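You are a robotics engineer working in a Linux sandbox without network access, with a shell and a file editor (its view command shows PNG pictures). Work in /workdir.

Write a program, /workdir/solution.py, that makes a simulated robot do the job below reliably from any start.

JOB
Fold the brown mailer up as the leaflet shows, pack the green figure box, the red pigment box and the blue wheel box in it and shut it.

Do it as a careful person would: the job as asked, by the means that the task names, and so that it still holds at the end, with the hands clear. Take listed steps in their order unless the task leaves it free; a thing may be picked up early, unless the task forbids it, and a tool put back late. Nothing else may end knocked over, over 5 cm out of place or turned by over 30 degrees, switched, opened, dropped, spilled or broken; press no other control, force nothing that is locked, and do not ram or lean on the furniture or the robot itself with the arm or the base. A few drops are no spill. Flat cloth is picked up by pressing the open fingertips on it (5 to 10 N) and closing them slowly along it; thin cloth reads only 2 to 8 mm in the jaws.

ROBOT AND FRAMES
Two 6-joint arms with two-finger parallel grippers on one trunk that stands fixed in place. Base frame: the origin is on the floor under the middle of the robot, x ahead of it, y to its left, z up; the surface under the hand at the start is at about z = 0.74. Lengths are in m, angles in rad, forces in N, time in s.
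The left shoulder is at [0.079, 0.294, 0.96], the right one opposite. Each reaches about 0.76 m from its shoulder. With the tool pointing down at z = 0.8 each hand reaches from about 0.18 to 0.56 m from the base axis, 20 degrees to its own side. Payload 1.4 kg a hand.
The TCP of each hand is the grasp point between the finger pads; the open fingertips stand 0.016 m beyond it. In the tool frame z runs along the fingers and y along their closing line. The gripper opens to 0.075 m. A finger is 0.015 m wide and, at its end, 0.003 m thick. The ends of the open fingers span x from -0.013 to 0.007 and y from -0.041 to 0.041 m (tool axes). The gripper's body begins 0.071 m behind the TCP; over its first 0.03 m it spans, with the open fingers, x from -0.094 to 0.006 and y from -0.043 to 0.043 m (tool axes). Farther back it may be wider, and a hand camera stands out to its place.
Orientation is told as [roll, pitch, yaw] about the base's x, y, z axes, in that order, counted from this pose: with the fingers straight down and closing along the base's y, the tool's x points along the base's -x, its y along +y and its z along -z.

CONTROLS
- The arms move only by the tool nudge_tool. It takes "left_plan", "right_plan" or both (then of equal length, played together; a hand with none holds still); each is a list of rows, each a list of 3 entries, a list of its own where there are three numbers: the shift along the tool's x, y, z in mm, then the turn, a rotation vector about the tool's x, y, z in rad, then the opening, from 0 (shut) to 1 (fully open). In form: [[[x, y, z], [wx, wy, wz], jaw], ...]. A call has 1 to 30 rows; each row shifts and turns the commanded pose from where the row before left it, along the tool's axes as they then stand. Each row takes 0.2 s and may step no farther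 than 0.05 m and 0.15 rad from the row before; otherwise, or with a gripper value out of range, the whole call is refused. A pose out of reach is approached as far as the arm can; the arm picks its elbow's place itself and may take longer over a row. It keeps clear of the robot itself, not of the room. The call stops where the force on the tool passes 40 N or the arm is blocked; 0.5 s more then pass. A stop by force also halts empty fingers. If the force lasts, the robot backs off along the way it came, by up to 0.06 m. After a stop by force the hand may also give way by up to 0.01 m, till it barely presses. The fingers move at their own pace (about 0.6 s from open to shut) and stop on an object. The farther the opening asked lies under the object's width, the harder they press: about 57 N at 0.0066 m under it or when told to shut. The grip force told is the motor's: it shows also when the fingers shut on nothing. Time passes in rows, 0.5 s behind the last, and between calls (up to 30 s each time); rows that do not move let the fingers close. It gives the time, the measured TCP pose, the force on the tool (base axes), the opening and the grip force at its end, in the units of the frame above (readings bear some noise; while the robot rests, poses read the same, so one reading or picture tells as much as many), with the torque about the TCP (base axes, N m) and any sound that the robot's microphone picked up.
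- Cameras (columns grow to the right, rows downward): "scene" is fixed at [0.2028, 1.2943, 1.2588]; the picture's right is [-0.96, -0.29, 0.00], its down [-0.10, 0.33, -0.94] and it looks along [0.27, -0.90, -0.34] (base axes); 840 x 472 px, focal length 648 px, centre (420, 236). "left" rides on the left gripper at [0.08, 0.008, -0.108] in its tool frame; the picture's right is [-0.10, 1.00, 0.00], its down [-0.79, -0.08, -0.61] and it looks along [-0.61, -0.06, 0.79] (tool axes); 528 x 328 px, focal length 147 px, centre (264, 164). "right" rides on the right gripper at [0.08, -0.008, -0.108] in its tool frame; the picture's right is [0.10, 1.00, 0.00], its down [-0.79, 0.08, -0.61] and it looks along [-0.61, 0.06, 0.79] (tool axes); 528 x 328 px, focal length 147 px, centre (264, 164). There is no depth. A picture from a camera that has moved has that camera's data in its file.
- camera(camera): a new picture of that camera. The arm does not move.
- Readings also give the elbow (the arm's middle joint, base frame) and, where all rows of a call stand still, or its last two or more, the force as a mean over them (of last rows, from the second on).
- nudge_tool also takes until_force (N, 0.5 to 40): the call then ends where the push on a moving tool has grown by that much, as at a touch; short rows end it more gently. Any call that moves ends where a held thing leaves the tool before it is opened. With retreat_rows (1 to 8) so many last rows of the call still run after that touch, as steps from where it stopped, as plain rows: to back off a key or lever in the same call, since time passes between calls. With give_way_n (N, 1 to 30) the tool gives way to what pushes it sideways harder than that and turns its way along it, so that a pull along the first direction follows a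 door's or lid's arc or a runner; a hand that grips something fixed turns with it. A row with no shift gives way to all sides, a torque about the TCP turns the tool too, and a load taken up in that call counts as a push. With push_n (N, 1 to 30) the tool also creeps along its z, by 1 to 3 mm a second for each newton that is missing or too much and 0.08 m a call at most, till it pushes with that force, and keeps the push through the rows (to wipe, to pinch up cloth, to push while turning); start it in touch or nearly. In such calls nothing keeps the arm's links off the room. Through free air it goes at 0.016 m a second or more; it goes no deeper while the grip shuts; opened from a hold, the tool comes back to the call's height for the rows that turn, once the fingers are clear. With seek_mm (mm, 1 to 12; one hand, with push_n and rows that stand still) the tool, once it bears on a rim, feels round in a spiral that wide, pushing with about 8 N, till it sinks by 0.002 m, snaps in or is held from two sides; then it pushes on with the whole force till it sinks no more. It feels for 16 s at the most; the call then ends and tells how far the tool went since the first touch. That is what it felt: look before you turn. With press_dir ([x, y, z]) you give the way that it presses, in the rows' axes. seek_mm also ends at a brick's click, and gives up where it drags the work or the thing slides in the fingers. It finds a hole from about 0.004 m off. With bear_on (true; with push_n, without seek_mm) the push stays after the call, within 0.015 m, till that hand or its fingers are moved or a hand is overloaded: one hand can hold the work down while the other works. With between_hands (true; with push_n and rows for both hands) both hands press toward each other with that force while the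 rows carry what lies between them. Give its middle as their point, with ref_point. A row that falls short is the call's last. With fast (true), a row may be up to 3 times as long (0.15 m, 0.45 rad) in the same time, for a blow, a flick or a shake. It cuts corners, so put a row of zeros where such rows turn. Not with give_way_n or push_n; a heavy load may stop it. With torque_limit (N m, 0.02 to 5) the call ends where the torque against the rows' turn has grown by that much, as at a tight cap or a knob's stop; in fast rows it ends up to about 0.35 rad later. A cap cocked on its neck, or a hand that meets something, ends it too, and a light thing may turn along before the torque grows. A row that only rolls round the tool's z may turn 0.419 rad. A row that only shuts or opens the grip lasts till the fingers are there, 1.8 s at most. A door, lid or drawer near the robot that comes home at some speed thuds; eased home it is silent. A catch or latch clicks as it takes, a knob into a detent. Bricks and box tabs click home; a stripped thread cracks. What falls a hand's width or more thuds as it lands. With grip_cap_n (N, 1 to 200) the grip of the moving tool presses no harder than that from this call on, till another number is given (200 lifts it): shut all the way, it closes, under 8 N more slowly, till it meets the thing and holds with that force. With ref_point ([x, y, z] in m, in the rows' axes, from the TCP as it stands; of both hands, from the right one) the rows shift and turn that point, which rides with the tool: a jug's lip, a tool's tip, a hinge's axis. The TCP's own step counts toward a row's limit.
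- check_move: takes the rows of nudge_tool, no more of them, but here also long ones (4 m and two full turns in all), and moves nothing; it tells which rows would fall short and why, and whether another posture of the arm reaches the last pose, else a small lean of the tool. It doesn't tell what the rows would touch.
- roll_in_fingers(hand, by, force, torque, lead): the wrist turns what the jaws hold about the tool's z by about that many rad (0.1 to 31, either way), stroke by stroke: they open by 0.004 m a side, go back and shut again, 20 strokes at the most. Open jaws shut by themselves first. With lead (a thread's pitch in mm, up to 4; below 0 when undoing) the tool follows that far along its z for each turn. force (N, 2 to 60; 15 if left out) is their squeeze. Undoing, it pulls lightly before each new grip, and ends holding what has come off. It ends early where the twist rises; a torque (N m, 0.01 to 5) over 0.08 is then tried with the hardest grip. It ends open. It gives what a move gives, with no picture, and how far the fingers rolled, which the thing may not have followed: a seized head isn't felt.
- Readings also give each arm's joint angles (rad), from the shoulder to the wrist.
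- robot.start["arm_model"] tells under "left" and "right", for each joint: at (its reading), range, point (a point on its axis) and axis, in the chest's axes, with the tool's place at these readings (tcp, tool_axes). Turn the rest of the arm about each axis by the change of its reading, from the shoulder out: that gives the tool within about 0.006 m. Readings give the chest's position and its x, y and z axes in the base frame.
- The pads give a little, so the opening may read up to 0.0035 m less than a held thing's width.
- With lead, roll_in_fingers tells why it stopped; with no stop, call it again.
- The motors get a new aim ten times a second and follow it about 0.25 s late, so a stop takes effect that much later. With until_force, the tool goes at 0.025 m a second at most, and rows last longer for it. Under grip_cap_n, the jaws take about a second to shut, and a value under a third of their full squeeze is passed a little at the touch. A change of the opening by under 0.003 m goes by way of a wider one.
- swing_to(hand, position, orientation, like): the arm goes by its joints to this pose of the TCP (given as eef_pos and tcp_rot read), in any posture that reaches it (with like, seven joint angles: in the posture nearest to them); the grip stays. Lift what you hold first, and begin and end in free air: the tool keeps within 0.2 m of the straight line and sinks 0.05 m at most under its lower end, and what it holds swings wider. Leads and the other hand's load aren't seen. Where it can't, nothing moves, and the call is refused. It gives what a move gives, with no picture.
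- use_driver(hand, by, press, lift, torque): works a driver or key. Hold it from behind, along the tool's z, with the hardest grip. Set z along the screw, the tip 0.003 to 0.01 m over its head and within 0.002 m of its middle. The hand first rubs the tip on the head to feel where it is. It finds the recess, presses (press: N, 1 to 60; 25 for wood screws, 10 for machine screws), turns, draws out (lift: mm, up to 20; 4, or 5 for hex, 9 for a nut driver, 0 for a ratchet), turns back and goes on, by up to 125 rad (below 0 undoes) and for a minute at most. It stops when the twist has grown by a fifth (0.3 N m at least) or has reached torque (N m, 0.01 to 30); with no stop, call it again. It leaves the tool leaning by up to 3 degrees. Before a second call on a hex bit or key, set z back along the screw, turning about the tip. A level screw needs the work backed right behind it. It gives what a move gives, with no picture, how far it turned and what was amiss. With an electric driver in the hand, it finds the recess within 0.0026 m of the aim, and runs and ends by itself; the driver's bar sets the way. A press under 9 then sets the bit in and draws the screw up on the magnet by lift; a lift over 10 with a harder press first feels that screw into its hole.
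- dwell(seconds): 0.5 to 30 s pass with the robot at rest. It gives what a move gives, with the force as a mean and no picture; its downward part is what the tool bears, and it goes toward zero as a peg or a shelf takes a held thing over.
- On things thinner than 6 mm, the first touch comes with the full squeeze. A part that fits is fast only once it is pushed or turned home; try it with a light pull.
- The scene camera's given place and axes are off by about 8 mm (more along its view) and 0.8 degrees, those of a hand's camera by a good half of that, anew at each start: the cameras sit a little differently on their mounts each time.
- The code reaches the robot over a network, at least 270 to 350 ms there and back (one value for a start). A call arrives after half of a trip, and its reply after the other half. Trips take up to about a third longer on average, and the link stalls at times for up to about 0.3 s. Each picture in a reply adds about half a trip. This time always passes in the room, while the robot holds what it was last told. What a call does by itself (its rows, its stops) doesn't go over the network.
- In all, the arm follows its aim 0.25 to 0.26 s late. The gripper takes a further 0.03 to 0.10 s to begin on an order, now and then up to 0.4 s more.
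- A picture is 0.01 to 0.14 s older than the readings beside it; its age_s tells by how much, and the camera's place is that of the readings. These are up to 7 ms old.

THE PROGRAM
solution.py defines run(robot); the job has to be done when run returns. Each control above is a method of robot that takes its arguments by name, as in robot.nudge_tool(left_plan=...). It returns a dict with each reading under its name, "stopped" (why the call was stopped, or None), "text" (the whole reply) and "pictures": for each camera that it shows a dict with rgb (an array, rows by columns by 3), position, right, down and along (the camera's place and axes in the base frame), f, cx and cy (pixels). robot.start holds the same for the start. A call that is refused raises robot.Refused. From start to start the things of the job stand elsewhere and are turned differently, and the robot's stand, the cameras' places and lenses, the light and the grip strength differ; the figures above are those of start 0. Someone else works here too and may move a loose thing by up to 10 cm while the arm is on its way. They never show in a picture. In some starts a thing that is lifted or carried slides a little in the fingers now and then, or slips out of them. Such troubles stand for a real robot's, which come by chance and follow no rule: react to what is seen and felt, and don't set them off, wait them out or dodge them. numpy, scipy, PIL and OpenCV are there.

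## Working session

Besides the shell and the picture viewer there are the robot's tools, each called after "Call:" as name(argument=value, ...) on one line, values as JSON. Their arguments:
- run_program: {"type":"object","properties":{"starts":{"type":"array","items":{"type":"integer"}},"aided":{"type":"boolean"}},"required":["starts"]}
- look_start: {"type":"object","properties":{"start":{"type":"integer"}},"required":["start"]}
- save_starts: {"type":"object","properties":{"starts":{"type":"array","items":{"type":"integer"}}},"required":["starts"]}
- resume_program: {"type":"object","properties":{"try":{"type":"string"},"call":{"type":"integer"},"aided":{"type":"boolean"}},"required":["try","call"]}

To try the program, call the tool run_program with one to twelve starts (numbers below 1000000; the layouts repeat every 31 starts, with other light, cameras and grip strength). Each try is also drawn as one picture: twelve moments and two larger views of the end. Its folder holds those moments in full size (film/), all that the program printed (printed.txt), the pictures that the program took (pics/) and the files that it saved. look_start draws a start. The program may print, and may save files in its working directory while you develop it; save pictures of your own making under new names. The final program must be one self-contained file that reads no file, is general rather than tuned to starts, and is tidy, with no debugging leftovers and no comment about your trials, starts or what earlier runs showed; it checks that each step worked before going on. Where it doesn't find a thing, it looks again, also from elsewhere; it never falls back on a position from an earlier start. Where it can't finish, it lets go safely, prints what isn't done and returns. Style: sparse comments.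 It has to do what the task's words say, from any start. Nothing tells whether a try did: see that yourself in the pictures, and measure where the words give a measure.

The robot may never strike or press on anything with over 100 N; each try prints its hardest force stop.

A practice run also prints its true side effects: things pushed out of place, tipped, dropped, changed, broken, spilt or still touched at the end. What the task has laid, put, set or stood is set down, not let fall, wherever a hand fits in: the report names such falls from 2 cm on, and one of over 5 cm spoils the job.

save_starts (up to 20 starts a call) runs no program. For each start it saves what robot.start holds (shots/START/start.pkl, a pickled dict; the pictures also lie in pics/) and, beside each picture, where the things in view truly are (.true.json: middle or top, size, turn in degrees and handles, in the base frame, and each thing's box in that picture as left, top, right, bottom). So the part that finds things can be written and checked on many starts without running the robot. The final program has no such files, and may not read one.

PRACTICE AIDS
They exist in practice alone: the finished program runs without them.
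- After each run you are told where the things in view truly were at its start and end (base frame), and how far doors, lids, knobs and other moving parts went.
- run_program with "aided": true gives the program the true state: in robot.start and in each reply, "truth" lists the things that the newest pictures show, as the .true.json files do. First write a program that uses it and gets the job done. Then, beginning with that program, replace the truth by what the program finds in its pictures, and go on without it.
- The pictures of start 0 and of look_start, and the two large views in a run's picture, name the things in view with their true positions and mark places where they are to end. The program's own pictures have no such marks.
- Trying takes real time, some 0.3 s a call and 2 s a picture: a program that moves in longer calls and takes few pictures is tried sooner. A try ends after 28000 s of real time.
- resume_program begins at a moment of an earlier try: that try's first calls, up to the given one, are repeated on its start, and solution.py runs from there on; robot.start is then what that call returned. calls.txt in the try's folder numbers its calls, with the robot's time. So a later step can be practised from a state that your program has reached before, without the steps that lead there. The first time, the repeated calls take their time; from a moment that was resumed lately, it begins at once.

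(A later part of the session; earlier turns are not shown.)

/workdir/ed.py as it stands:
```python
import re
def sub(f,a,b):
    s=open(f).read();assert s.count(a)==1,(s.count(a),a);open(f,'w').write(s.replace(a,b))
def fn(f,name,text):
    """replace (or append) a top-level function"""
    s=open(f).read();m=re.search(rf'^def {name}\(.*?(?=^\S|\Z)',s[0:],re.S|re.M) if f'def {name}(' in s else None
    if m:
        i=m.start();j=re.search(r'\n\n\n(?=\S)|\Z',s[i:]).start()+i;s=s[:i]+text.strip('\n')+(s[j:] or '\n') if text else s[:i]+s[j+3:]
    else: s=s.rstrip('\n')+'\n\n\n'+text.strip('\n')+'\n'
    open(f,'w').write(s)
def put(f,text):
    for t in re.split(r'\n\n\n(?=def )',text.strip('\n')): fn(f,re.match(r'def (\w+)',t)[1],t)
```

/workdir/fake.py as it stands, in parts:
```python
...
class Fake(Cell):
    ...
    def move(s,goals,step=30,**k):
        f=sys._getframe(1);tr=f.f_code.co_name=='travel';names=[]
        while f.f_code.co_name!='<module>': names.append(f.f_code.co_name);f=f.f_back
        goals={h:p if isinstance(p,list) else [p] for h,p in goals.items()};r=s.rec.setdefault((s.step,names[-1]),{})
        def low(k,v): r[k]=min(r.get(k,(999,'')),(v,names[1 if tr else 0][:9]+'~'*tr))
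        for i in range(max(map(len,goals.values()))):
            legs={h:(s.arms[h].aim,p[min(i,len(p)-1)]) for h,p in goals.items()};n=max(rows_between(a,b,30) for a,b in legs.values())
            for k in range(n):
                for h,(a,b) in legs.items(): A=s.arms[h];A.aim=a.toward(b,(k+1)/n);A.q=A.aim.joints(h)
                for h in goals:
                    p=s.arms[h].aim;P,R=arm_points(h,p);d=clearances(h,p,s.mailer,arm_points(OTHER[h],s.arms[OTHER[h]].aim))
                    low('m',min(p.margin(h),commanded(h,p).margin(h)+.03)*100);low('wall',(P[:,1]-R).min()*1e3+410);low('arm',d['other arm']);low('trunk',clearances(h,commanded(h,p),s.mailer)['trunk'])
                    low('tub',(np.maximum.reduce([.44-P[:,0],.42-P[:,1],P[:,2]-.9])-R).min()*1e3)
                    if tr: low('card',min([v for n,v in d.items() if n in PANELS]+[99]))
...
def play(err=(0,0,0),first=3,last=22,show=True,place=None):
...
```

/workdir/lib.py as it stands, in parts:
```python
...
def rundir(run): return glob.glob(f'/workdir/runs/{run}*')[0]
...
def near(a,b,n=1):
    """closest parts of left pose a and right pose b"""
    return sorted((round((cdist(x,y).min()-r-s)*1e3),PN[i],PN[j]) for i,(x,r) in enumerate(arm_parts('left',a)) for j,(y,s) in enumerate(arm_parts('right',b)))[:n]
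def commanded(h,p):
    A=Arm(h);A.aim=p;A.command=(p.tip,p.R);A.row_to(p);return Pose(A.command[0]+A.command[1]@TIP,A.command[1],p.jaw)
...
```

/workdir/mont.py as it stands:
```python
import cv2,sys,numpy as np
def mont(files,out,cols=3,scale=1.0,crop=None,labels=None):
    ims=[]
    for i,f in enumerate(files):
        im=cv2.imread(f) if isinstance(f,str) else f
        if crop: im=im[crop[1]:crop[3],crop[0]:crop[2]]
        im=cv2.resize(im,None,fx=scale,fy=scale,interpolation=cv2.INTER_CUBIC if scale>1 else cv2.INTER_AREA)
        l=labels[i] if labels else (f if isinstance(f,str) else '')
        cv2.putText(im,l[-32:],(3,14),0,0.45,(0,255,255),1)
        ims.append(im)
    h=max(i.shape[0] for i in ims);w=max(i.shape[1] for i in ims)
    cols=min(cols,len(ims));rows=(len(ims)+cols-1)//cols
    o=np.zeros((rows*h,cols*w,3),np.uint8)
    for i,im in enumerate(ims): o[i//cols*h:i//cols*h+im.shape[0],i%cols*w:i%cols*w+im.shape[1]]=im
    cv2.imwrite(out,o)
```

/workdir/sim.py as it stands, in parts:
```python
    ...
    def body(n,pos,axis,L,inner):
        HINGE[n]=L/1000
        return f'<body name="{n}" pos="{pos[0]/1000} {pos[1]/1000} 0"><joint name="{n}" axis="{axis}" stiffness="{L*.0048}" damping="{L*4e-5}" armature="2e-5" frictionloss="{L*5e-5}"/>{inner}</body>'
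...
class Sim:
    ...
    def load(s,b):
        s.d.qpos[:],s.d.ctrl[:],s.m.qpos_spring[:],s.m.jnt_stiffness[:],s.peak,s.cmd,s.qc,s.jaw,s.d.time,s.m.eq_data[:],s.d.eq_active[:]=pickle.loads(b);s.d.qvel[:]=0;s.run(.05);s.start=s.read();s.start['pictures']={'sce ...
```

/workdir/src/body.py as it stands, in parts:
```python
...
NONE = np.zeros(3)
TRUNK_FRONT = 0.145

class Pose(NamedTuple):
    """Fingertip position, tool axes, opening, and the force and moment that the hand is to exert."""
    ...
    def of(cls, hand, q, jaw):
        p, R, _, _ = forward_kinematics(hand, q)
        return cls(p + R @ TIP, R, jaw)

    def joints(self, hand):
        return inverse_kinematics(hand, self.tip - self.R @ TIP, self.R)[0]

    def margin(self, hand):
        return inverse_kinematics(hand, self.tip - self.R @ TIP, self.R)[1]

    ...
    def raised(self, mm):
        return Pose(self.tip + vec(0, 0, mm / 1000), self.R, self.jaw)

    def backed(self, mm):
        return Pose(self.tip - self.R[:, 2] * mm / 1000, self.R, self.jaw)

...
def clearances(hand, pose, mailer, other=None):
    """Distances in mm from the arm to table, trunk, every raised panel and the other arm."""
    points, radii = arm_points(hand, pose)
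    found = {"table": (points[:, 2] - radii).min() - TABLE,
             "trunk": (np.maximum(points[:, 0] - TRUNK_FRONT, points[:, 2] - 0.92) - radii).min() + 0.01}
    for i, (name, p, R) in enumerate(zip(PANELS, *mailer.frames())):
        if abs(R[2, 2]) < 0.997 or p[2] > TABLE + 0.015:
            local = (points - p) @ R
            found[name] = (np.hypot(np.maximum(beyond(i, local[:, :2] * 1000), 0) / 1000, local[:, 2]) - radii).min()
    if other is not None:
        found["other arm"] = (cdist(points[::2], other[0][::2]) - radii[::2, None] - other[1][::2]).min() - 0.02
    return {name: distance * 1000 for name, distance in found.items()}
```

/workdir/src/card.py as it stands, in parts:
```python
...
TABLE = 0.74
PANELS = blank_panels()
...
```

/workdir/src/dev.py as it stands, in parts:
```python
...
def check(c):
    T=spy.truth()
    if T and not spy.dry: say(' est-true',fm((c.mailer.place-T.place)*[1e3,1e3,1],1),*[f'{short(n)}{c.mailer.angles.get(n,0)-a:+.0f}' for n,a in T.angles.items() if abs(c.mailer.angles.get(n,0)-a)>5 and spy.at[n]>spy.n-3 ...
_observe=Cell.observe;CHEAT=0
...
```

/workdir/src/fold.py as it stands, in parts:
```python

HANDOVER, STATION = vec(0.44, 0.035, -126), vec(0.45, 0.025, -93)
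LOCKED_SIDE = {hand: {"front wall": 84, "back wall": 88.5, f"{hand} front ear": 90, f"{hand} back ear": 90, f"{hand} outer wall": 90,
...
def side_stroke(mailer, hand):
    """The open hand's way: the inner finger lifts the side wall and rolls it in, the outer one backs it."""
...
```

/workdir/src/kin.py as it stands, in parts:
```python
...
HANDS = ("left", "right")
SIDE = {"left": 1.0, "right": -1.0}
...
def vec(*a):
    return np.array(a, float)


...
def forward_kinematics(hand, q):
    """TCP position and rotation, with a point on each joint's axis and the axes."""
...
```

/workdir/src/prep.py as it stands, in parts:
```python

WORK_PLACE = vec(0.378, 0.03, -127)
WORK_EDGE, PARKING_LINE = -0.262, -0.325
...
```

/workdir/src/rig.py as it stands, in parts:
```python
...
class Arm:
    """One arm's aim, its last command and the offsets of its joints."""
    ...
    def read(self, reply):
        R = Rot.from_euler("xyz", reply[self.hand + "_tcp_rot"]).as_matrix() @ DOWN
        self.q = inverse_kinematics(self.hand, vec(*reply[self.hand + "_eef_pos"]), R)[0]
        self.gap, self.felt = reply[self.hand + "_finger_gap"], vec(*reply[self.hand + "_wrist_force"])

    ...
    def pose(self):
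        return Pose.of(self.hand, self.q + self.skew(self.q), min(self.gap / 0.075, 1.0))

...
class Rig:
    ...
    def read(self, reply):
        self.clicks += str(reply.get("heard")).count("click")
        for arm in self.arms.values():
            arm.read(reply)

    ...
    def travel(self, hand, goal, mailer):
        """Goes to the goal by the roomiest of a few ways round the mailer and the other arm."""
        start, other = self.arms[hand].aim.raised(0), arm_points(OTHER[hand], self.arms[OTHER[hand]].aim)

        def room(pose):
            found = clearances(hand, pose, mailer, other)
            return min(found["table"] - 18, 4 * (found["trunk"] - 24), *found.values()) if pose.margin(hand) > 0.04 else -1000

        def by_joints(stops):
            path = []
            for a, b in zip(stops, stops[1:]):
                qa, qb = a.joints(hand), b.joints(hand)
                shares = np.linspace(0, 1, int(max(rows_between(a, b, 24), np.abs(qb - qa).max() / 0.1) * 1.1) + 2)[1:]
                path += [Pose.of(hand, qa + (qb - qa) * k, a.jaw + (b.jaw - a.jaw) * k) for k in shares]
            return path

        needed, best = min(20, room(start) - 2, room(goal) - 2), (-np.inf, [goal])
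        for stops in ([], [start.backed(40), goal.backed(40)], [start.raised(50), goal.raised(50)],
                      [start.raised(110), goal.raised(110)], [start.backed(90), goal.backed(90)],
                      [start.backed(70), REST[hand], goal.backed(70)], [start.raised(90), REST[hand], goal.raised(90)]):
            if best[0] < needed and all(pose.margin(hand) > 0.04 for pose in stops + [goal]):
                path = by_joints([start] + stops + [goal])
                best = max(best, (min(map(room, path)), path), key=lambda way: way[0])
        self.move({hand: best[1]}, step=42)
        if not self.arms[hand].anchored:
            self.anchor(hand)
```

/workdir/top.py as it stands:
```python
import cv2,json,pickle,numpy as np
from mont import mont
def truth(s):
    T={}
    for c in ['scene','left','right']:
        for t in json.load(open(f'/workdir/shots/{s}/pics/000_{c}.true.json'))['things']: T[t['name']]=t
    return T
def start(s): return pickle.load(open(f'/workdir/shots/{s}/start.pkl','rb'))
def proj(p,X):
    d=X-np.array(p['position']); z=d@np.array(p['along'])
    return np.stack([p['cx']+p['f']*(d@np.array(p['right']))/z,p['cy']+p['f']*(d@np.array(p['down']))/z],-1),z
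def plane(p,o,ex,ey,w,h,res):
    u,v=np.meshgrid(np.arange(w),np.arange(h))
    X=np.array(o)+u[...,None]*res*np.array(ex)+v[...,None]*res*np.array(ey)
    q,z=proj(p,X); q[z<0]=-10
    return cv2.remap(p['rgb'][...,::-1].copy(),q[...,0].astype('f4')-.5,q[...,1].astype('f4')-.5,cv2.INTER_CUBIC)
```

```bash
cd /workdir && python - <<'EOF'
import top,cv2,numpy as np
from mont import mont
ims=[top.start(s)['pictures']['scene']['rgb'][...,::-1].copy() for s in (0,5,10,21)]
mont(ims,'v/a.png',2,0.7)
for s in range(0,31,3): print(s,np.round(top.start(s)['pictures']['scene']['position'],2),[ (n,t['centre'],t['size']) for n,t in top.truth(s).items() if 'box' not in n and 'mailer' not in n])
EOF
```

```text
0 [0.2  1.29 1.26] []
3 [0.07 1.27 1.33] []
6 [0.19 0.93 1.07] []
9 [0.24 0.98 1.19] []
12 [-0.16  1.19  1.2 ] []
15 [0.35 0.86 1.16] []
18 [-0.04  0.76  1.2 ] []
21 [-0.19  1.19  1.23] []
24 [-0.05  1.19  1.26] []
27 [0.07 0.97 1.09] []
30 [0.29 0.96 1.28] []
```

View /workdir/v/a.png

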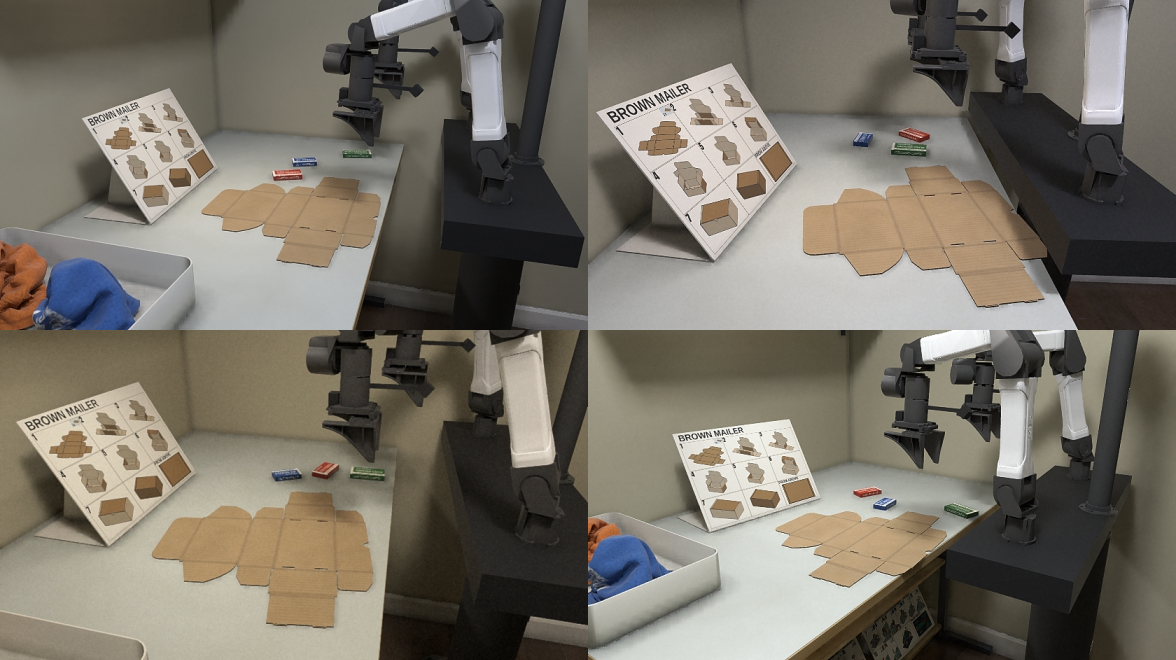

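```bash
cd /workdir && python - <<'EOF'
from ed import *
sub('fake.py','P[:,2]-.9]','P[:,2]-.85]')
sub('src/body.py','TRUNK_FRONT = 0.145','TRUNK_FRONT, RIGHT_BOUND = 0.145, -0.41')
sub('src/body.py','''"""Distances in mm from the arm to table, trunk, every raised panel and the other arm."""''','''"""Distances in mm from the arm to table, room wall, trunk, every raised panel and the other arm."""''')
sub('src/body.py','''- TABLE,
             "trunk"''','''- TABLE, "room": (points[:, 1] - radii).min() - RIGHT_BOUND + 0.015,
             "trunk"''')
s=open('src/rig.py').read();i=s.index('        def room(pose):');j=s.index('        def by_joints')
s=s[:i]+'''        def room(pose):
            found = clearances(hand, pose, mailer, other)
            return {**found, "table": found["table"] - 18, "trunk": 4 * (found["trunk"] - 24)}

        def spare(pose):
            """Room beyond what is asked, which is less near an end of the way that is tight itself."""
            if pose.margin(hand) < 0.04:
                return -1000
            return min(gap - min(20, *(gaps[name] - 2 + 200 * (name in PANELS) * np.linalg.norm(pose.tip - tip) for tip, gaps in ends))
                       for name, gap in room(pose).items())

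'''+s[j:]
s=s.replace('needed, best = min(20, room(start) - 2, room(goal) - 2), (-np.inf, [goal])','ends, best = [(pose.tip, room(pose)) for pose in (start, goal)], (-np.inf, [goal])').replace('best[0] < needed','best[0] < 0').replace('min(map(room, path))','min(map(spare, path))')
s=s.replace('''[start.raised(110), goal.raised(110)], [start.backed(90), goal.backed(90)],
''','''[start.backed(60), goal.raised(60)], [start.raised(60), goal.backed(60)],
                      [start.raised(110), goal.raised(110)], [start.backed(90), goal.backed(90)],
''')
open('src/rig.py','w').write(s)
EOF
cat > /tmp/t.py <<'EOF'
exec(open('fake.py').read())
from multiprocessing import Pool
import io,contextlib
def one(a):
    o=io.StringIO()
    with contextlib.redirect_stdout(o):
        exec(a[0],globals());print(a[0],end=' ');play(*a[1:])
    return o.getvalue()
print(''.join(Pool(8).map(one,eval(sys.argv[1]))))
EOF
cp /tmp/t.py pl.py; nproc; export OMP_NUM_THREADS=1; time python pl.py "[('WORK_PLACE=vec(.378,.07,-127);HANDOVER=vec(.43,.095,-128);STATION=vec(.45,.07,-95)',e,3,16) for e in ((0,0,0),(15,15,-4),(15,-15,4),(-12,15,4))]"
```

```text
2
WORK_PLACE=vec(.378,.07,-127);HANDOVER=vec(.43,.095,-128);STATION=vec(.45,.07,-95) (0, 0, 0)
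  5.fold_front tub-28(close_on)
  7.fold_ear tub-18(fold_ear)
  11.hook_front arm-12(carry_to)
  12.roll_side arm-14(roll_side)
  12.seat_side arm-11(seat_side)
  13.release arm-11(release)
  13.rest card5(rest~)
  15.raise_side m-23(raise_sid~) tub-25(raise_sid~)
  15.roll_side m-4(roll_side~) tub-8(roll_side~)
  15.rest card5(rest~)
WORK_PLACE=vec(.378,.07,-127);HANDOVER=vec(.43,.095,-128);STATION=vec(.45,.07,-95) (15, 15, -4)
  5.fold_front tub-28(close_on)
  7.fold_ear tub-21(fold_ear)
  11.hook_front arm-11(carry_to)
  12.roll_side arm-13(roll_side)
  12.seat_side arm-10(seat_side)
  13.release arm-10(release)
  15.raise_side m-74(raise_sid~) tub-31(raise_sid~)
  15.roll_side m-56(roll_side~) tub-14(roll_side~)
  15.rest card5(rest~)
WORK_PLACE=vec(.378,.07,-127);HANDOVER=vec(.43,.095,-128);STATION=vec(.45,.07,-95) (15, -15, 4)
  5.fold_front tub-28(close_on)
  7.fold_ear tub-13(fold_ear)
  11.hook_front arm-7(carry_to)
  12.roll_side arm-12(roll_side)
  12.seat_side arm-9(seat_side)
  13.release arm-9(release)
  13.rest card5(rest~)
  15.raise_side tub-14(raise_sid)
  15.roll_side m5(look_from~) tub-2(roll_side)
WORK_PLACE=vec(.378,.07,-127);HANDOVER=vec(.43,.095,-128);STATION=vec(.45,.07,-95) (-12, 15, 4)
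  5.fold_front tub-28(close_on)
  6.hold_front trunk22(close_on)
  7.fold_ear tub-42(fold_ear)
  11.hook_front arm-11(carry_to)
  12.roll_side arm-15(roll_side)
  12.seat_side arm-12(seat_side)
  13.release arm-12(release)
  13.rest card5(rest~)
  15.raise_side tub-32(raise_sid~)
  15.roll_side tub-16(roll_side)

real	0m18.007s
user	0m32.093s
sys	0m2.759s
```

```bash
cd /workdir && python - <<'EOF'
import top,cv2,numpy as np
from mont import mont
def onz(p,u,v,z):
    d=np.array(p['along'])+np.array(p['right'])*(u-p['cx'])/p['f']+np.array(p['down'])*(v-p['cy'])/p['f'];o=np.array(p['position']);return (o+d*(z-o[2])/d[2]).round(3)
p=top.start(0)['pictures']['scene'];print(onz(p,193/.7,305/.7,.74),[onz(p,190/.7,262/.7,z) for z in(.81,.83,.85)],'table',onz(p,403/.7,145/.7,.74),onz(p,353/.7,328/.7,.74),onz(p,215/.7,130/.7,.74))
p=top.start(21)['pictures']['scene'];print(onz(p,131/.7,228/.7,.74),[onz(p,127/.7,221/.7,z) for z in(.81,.83,.85)],onz(p,131/.7,258/.7,.74))
ims=[]
for s in range(31):
    p=top.start(s)['pictures']['scene'];a=top.plane(p,(.75,.7,.815),(0,-1,0),(-1,0,0),100,150,.004);b=top.plane(p,(.75,-.3,.74),(0,-1,0),(-1,0,0),75,150,.004)
    for y in (.5,.4): cv2.line(a,(int((.7-y)/.004),0),(int((.7-y)/.004),150),(0,0,255),1)
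    for y in (-.4,-.5): cv2.line(b,(int((-.3-y)/.004),0),(int((-.3-y)/.004),150),(0,0,255),1)
    im=np.hstack([a,b]);cv2.line(im,(0,int(.35/.004)),(175,int(.35/.004)),(0,255,0),1);ims.append(im)
mont(ims,'v/a.png',8,1)
EOF
```

```text
[0.577 0.691 0.74 ] [array([0.593, 0.663, 0.81 ]), array([0.576, 0.691, 0.83 ]), array([0.558, 0.719, 0.85 ])] table [ 0.286 -0.407  0.74 ] [0.289 0.668 0.74 ] [ 1.066 -0.391  0.74 ]
[0.697 0.574 0.74 ] [array([0.606, 0.645, 0.81 ]), array([0.568, 0.672, 0.83 ]), array([0.53 , 0.698, 0.85 ])] [0.576 0.668 0.74 ]
```

View /workdir/v/a.png

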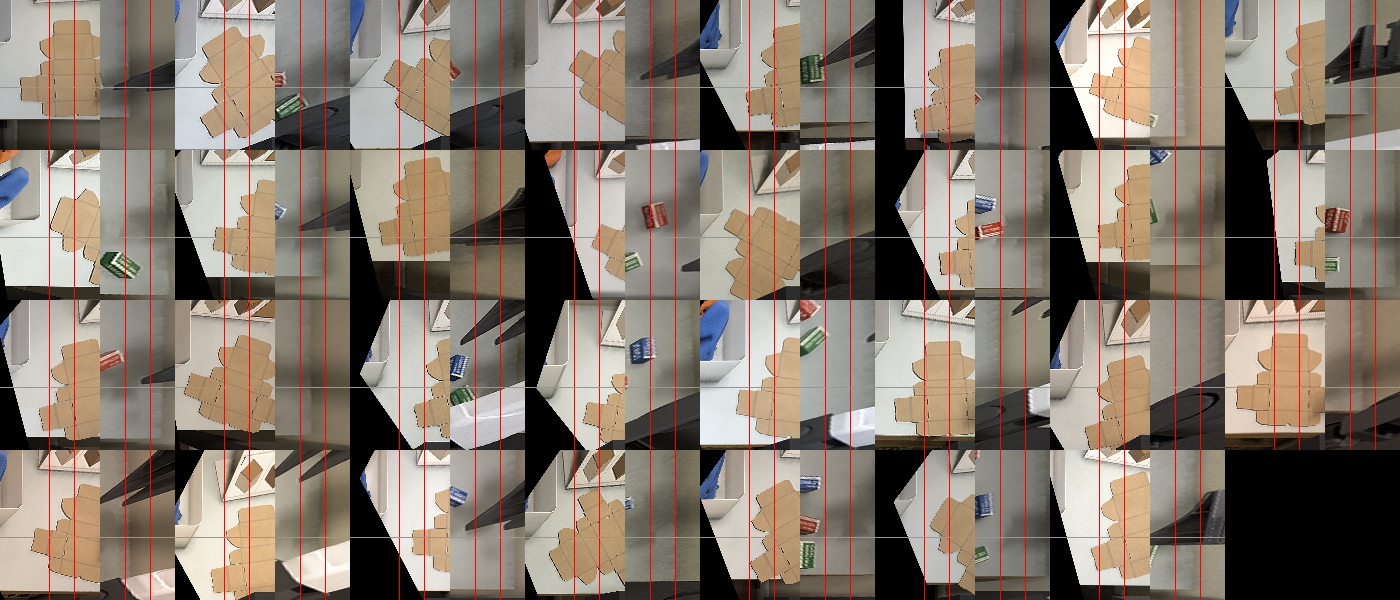

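```bash
cd /workdir && python - <<'EOF'
from ed import *
sub('fake.py','.42-P[:,1]','.53-P[:,1]')
sub('src/prep.py','WORK_PLACE = vec(0.378, 0.03, -127)','WORK_PLACE = vec(0.378, 0.068, -127)')
sub('src/fold.py','vec(0.44, 0.035, -126), vec(0.45, 0.025, -93)','vec(0.43, 0.095, -128), vec(0.445, 0.07, -92)')
EOF
cat > /tmp/t.py <<'EOF'
exec(open('fake.py').read())
for run,a,b in (('082_start103',-6,None),('072',0,6),('074',0,0)):
    for n,r,A in pickle.load(open(rundir(run)+'/calls.pkl','rb'))[a:b]:
        A={h:Pose(*p) for h,p in A.items()};Q={}
        for h in HANDS: X=Arm(h);X.read(r);Q[h]=Pose.of(h,X.q,0)
        print(run,n,'aim',near(A['left'],A['right']),'cmd',near(*[commanded(h,A[h]) for h in HANDS],2),'read',near(Q['left'],Q['right']),'other' in r['text'])
c=play(last=12,show=False);L=c.arms['left'].aim;M=c.mailer
for p in side_stroke(M,'right')[-4:]: print(near(L,p,2))
for h,q in (('left',L),('right',p)):
    _,_,j,ax=forward_kinematics(h,q.joints(h));print(h,(np.array([j[3],j[4],j[4]+SIDE[h]*ax[4]*.065])-M.origin)@M.axes*1000)
EOF
python /tmp/t.py
```

```text
082_start103 231 aim [(4, 'motor', 'palm')] cmd [(17, 'motor', 'f1'), (17, 'motor', 'f3')] read [(16, 'motor', 'palm')] False
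082_start103 232 aim [(125, 'motor', 'palm')] cmd [(133, 'motor', 'f1'), (135, 'motor', 'f2')] read [(133, 'motor', 'palm')] False
082_start103 235 aim [(239, 'motor', 'f1')] cmd [(228, 'motor', 'f1'), (245, 'motor', 'f3')] read [(255, 'motor', 'palm')] False
082_start103 236 aim [(62, 'motor', 'f1')] cmd [(45, 'motor', 'f1'), (50, 'motor', 'f3')] read [(90, 'motor', 'palm')] False
082_start103 237 aim [(1, 'motor', 'motor')] cmd [(15, 'motor', 'palm'), (29, 'motor', 'hand')] read [(-4, 'motor', 'motor')] False
082_start103 238 aim [(-1, 'motor', 'motor')] cmd [(11, 'motor', 'motor'), (36, 'wrist', 'motor')] read [(-5, 'motor', 'motor')] True
072 237 aim [(195, 'motor', 'palm')] cmd [(206, 'motor', 'palm'), (207, 'motor', 'f1')] read [(193, 'motor', 'palm')] False
072 240 aim [(317, 'palm', 'f1')] cmd [(323, 'motor', 'f1'), (333, 'motor', 'f2')] read [(317, 'palm', 'f1')] False
072 241 aim [(334, 'palm', 'f1')] cmd [(346, 'palm', 'f1'), (354, 'palm', 'f2')] read [(334, 'palm', 'f1')] False
072 242 aim [(281, 'palm', 'f1')] cmd [(293, 'palm', 'f1'), (311, 'motor', 'f1')] read [(291, 'palm', 'f1')] False
072 243 aim [(264, 'palm', 'f1')] cmd [(269, 'motor', 'f1'), (282, 'motor', 'f3')] read [(275, 'palm', 'f1')] False
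072 244 aim [(296, 'palm', 'f1')] cmd [(293, 'motor', 'f1'), (312, 'motor', 'f3')] read [(303, 'palm', 'f1')] False
[(38, 'motor', 'motor'), (39, 'motor', 'f3')]
[(17, 'motor', 'motor'), (32, 'motor', 'palm')]
[(6, 'motor', 'motor'), (27, 'motor', 'palm')]
[(11, 'motor', 'motor'), (32, 'motor', 'palm')]
left [[-50.1 -98.1 222.1]
 [-28.6 -59.9 162.5]
 [ -2.8 -14.3 201. ]]
right [[ 130.6 -121.3  255.5]
 [  99.7  -90.6  195.7]
 [  62.4  -53.6  234. ]]
```

```bash
cd /workdir && for r in 074 075 076 077 078 082_start102 082_start103; do echo "# $r"; grep -hE 'est-true|^##' runs/$r*/log.txt | sed 's/ est-true//; s/^## \([0-9]*\).*/[\1]/' | tr '\n' ';'; echo; done; grep -B12 -A3 'passed its limit' runs/082_start101/log.txt | head -24 | cut -c1-200
```

```text
# 074
 0.4,3.8,0.6 riw-6 liw-4 s0.76; 0.6,5.6,0.8 row-3 lwt+5 riw-6 lbe+42 s0.89; 0.9,5.3,0.4 lwt+6 riw-6 s0.89; 1.4,5.6,0.5 lwt+6 riw-5 s0.89; -0.1,3.6,-0.1 lwt+5 rwt-3 riw-4 liw-5 s0.89; -1.7,5.6,0.3 lfe-6 rfe-7 low+4 lwt+10 rwt-4 liw-3 lbe-3 s0.79;
# 075
 0.3,8.2,0.2 lfe-7 rfe-9 low+5 lwt+7 rwt-5 s0.78; 1.8,4.6,0.1 lfe-13 lwt+7 rwt-7 liw+5 s0.76; 0.8,7.6,-0.1 lfe-16 low+4 row-4 lwt+6 rwt-6 liw+6 s0.71; 0.1,9.2,0.1 lfe-3 low+4 row-3 lwt+5 rwt-5 liw+7 rlw-3 s0.67; -0.2,8.7,0.1 lfe-8 low+4 lwt+4 rwt-4 liw+8 lbe-16 rlw-4 s0.67;
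# 076
 0.6,3.6,-0.1 lfe-13 rfe-6 rwt-10 riw+4 s0.75; 1.5,6.3,0.4 low+4 rwt-5 s0.75; 1.0,5.5,0.3 low+4 lwt+4 rwt-7 liw+6 tf-7 s0.76; 0.5,5.1,-0.4 rfe-12 low+5 lwt+4 rwt-10 liw+11 tf-4 s0.72;
# 077
 1.9,6.2,0.4 low+5 rwt-6 liw+8 s0.76; 0.9,4.7,0.2 low+4 lwt+4 rwt-7 liw+6 llw+3 s0.75; 0.7,6.1,-0.0 rfe-13 low+5 lwt+5 rwt-9 liw+11 tf-3 s0.71; 31.6,3.4,0.4 fw+7 lwt+9 bw+15 l-8 tf-11 s0.38; 4.4,3.9,-0.4 fw+3 low+7 lwt+6 liw+6 lbe-6 llw+6 l-6 rlw+5 tf+20 s0.51;
# 078
 -0.4,3.1,0.3 llw+3 s0.69; -0.0,3.4,0.6 llw+5 rlw-5 s0.60;
# 082_start102
[0];[1];[2]; -7.1,-6.2,-0.1 s0.89; -7.9,-5.2,-0.6 s0.91;[3];[4]; -5.9,-4.1,-1.0 s0.88;[5]; -7.7,-3.4,-0.5 s0.93; -9.5,-4.2,-0.7 s0.95;[6]; -10.5,-4.9,-1.1 s0.89; -8.3,-4.5,-1.0 s0.96;[7]; -6.8,-3.9,-0.6 s0.96;[8]; -9.1,-3.9,-0.5 s0.88;[9]; -8.4,-3.9,-1.2 s0.87;[10]; -7.3,-2.9,-1.0 fw+24 s0.87;[11];
# 082_start103
[0];[1];[2]; -1.4,7.8,1.7 s0.89; -3.2,8.9,1.4 s0.93;[3];[4]; -3.8,11.7,1.4 s0.83;[5]; -4.9,13.1,1.8 s0.94; -4.6,12.5,1.3 s0.94;[6]; -6.1,9.7,0.8 s0.94; -4.7,10.9,1.6 s0.96;[7]; -3.3,13.3,1.2 s0.96;[8]; -3.7,12.5,0.6 s0.89;[9]; -4.9,11.4,0.7 s0.91;[10]; -2.2,11.1,1.4 rbe+38 s0.77;[11]; -3.9,12.5,0.8 rbe+46 s0.87;[12];
pull_box R216,-184,70 e1,0,1 F-1,-1,-0 BLU:756,-215,748,165,0
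pull_box R253,-175,69 e0,-0,0 F-3,-2,-1 BLU:617,-217,748,165,0
pick_box R249,-178,48 e-2,-1,-7 F-1,-0,-0 g44 BLU:613,-222,792,164,1
clear_boxes R210,-300,51 e-3,1,-4 F2,1,-0 g44 BLU:535,-320,795,-180,1
clear_boxes R211,-299,62 e-2,1,-3 F1,-1,-1 g75 BLU:536,-321,748,-180,0
## 1 clear_boxes(c) 443,33,-21
== 2 62 t135.2
drag L7,188,3 e-14,-0,-1 F-3,3,7 R-37,-75,8 e12,5,4 F5,-0,7 M:419,39,-42,0
drag L15,185,3 e-20,-3,-1 F-8,1,9 R-48,-77,8 e12,8,4 F4,1,7 M:416,39,-44,0
drag L17,185,3 e-25,-7,-1 F-8,-0,8 R-50,-78,8 e11,10,4 F5,2,5 
drag L18,185,2 e-28,-10,-2 F-6,-1,9 R-51,-79,8 e9,11,4 F5,2,6 
drag L19,190,71 e-2,2,-3 F0,0,-1 R-50,-81,71 e-1,-1,-3 F-0,-0,-1 
 TXT stopped in row 20 (right hand): the force on the tool passed its limit at 40 N (the readings are from after the stop); the commanded pose is now the measured one
drag L-32,165,5 e0,0,0 F1,0,2 R67,-82,7 e0,0,0 F1,-0,1 M:409,56,-64,0
## 2 place_blank(c);calibra 409,56,-64
TROUBLE stopped in row 20 (right hand): the force on the tool passed its limit at 40 N (the readings are from after the stop); the commanded pose is now the m ['main:1437', 'chain:1354', '<module>:1',
== end 82 t183.2
```

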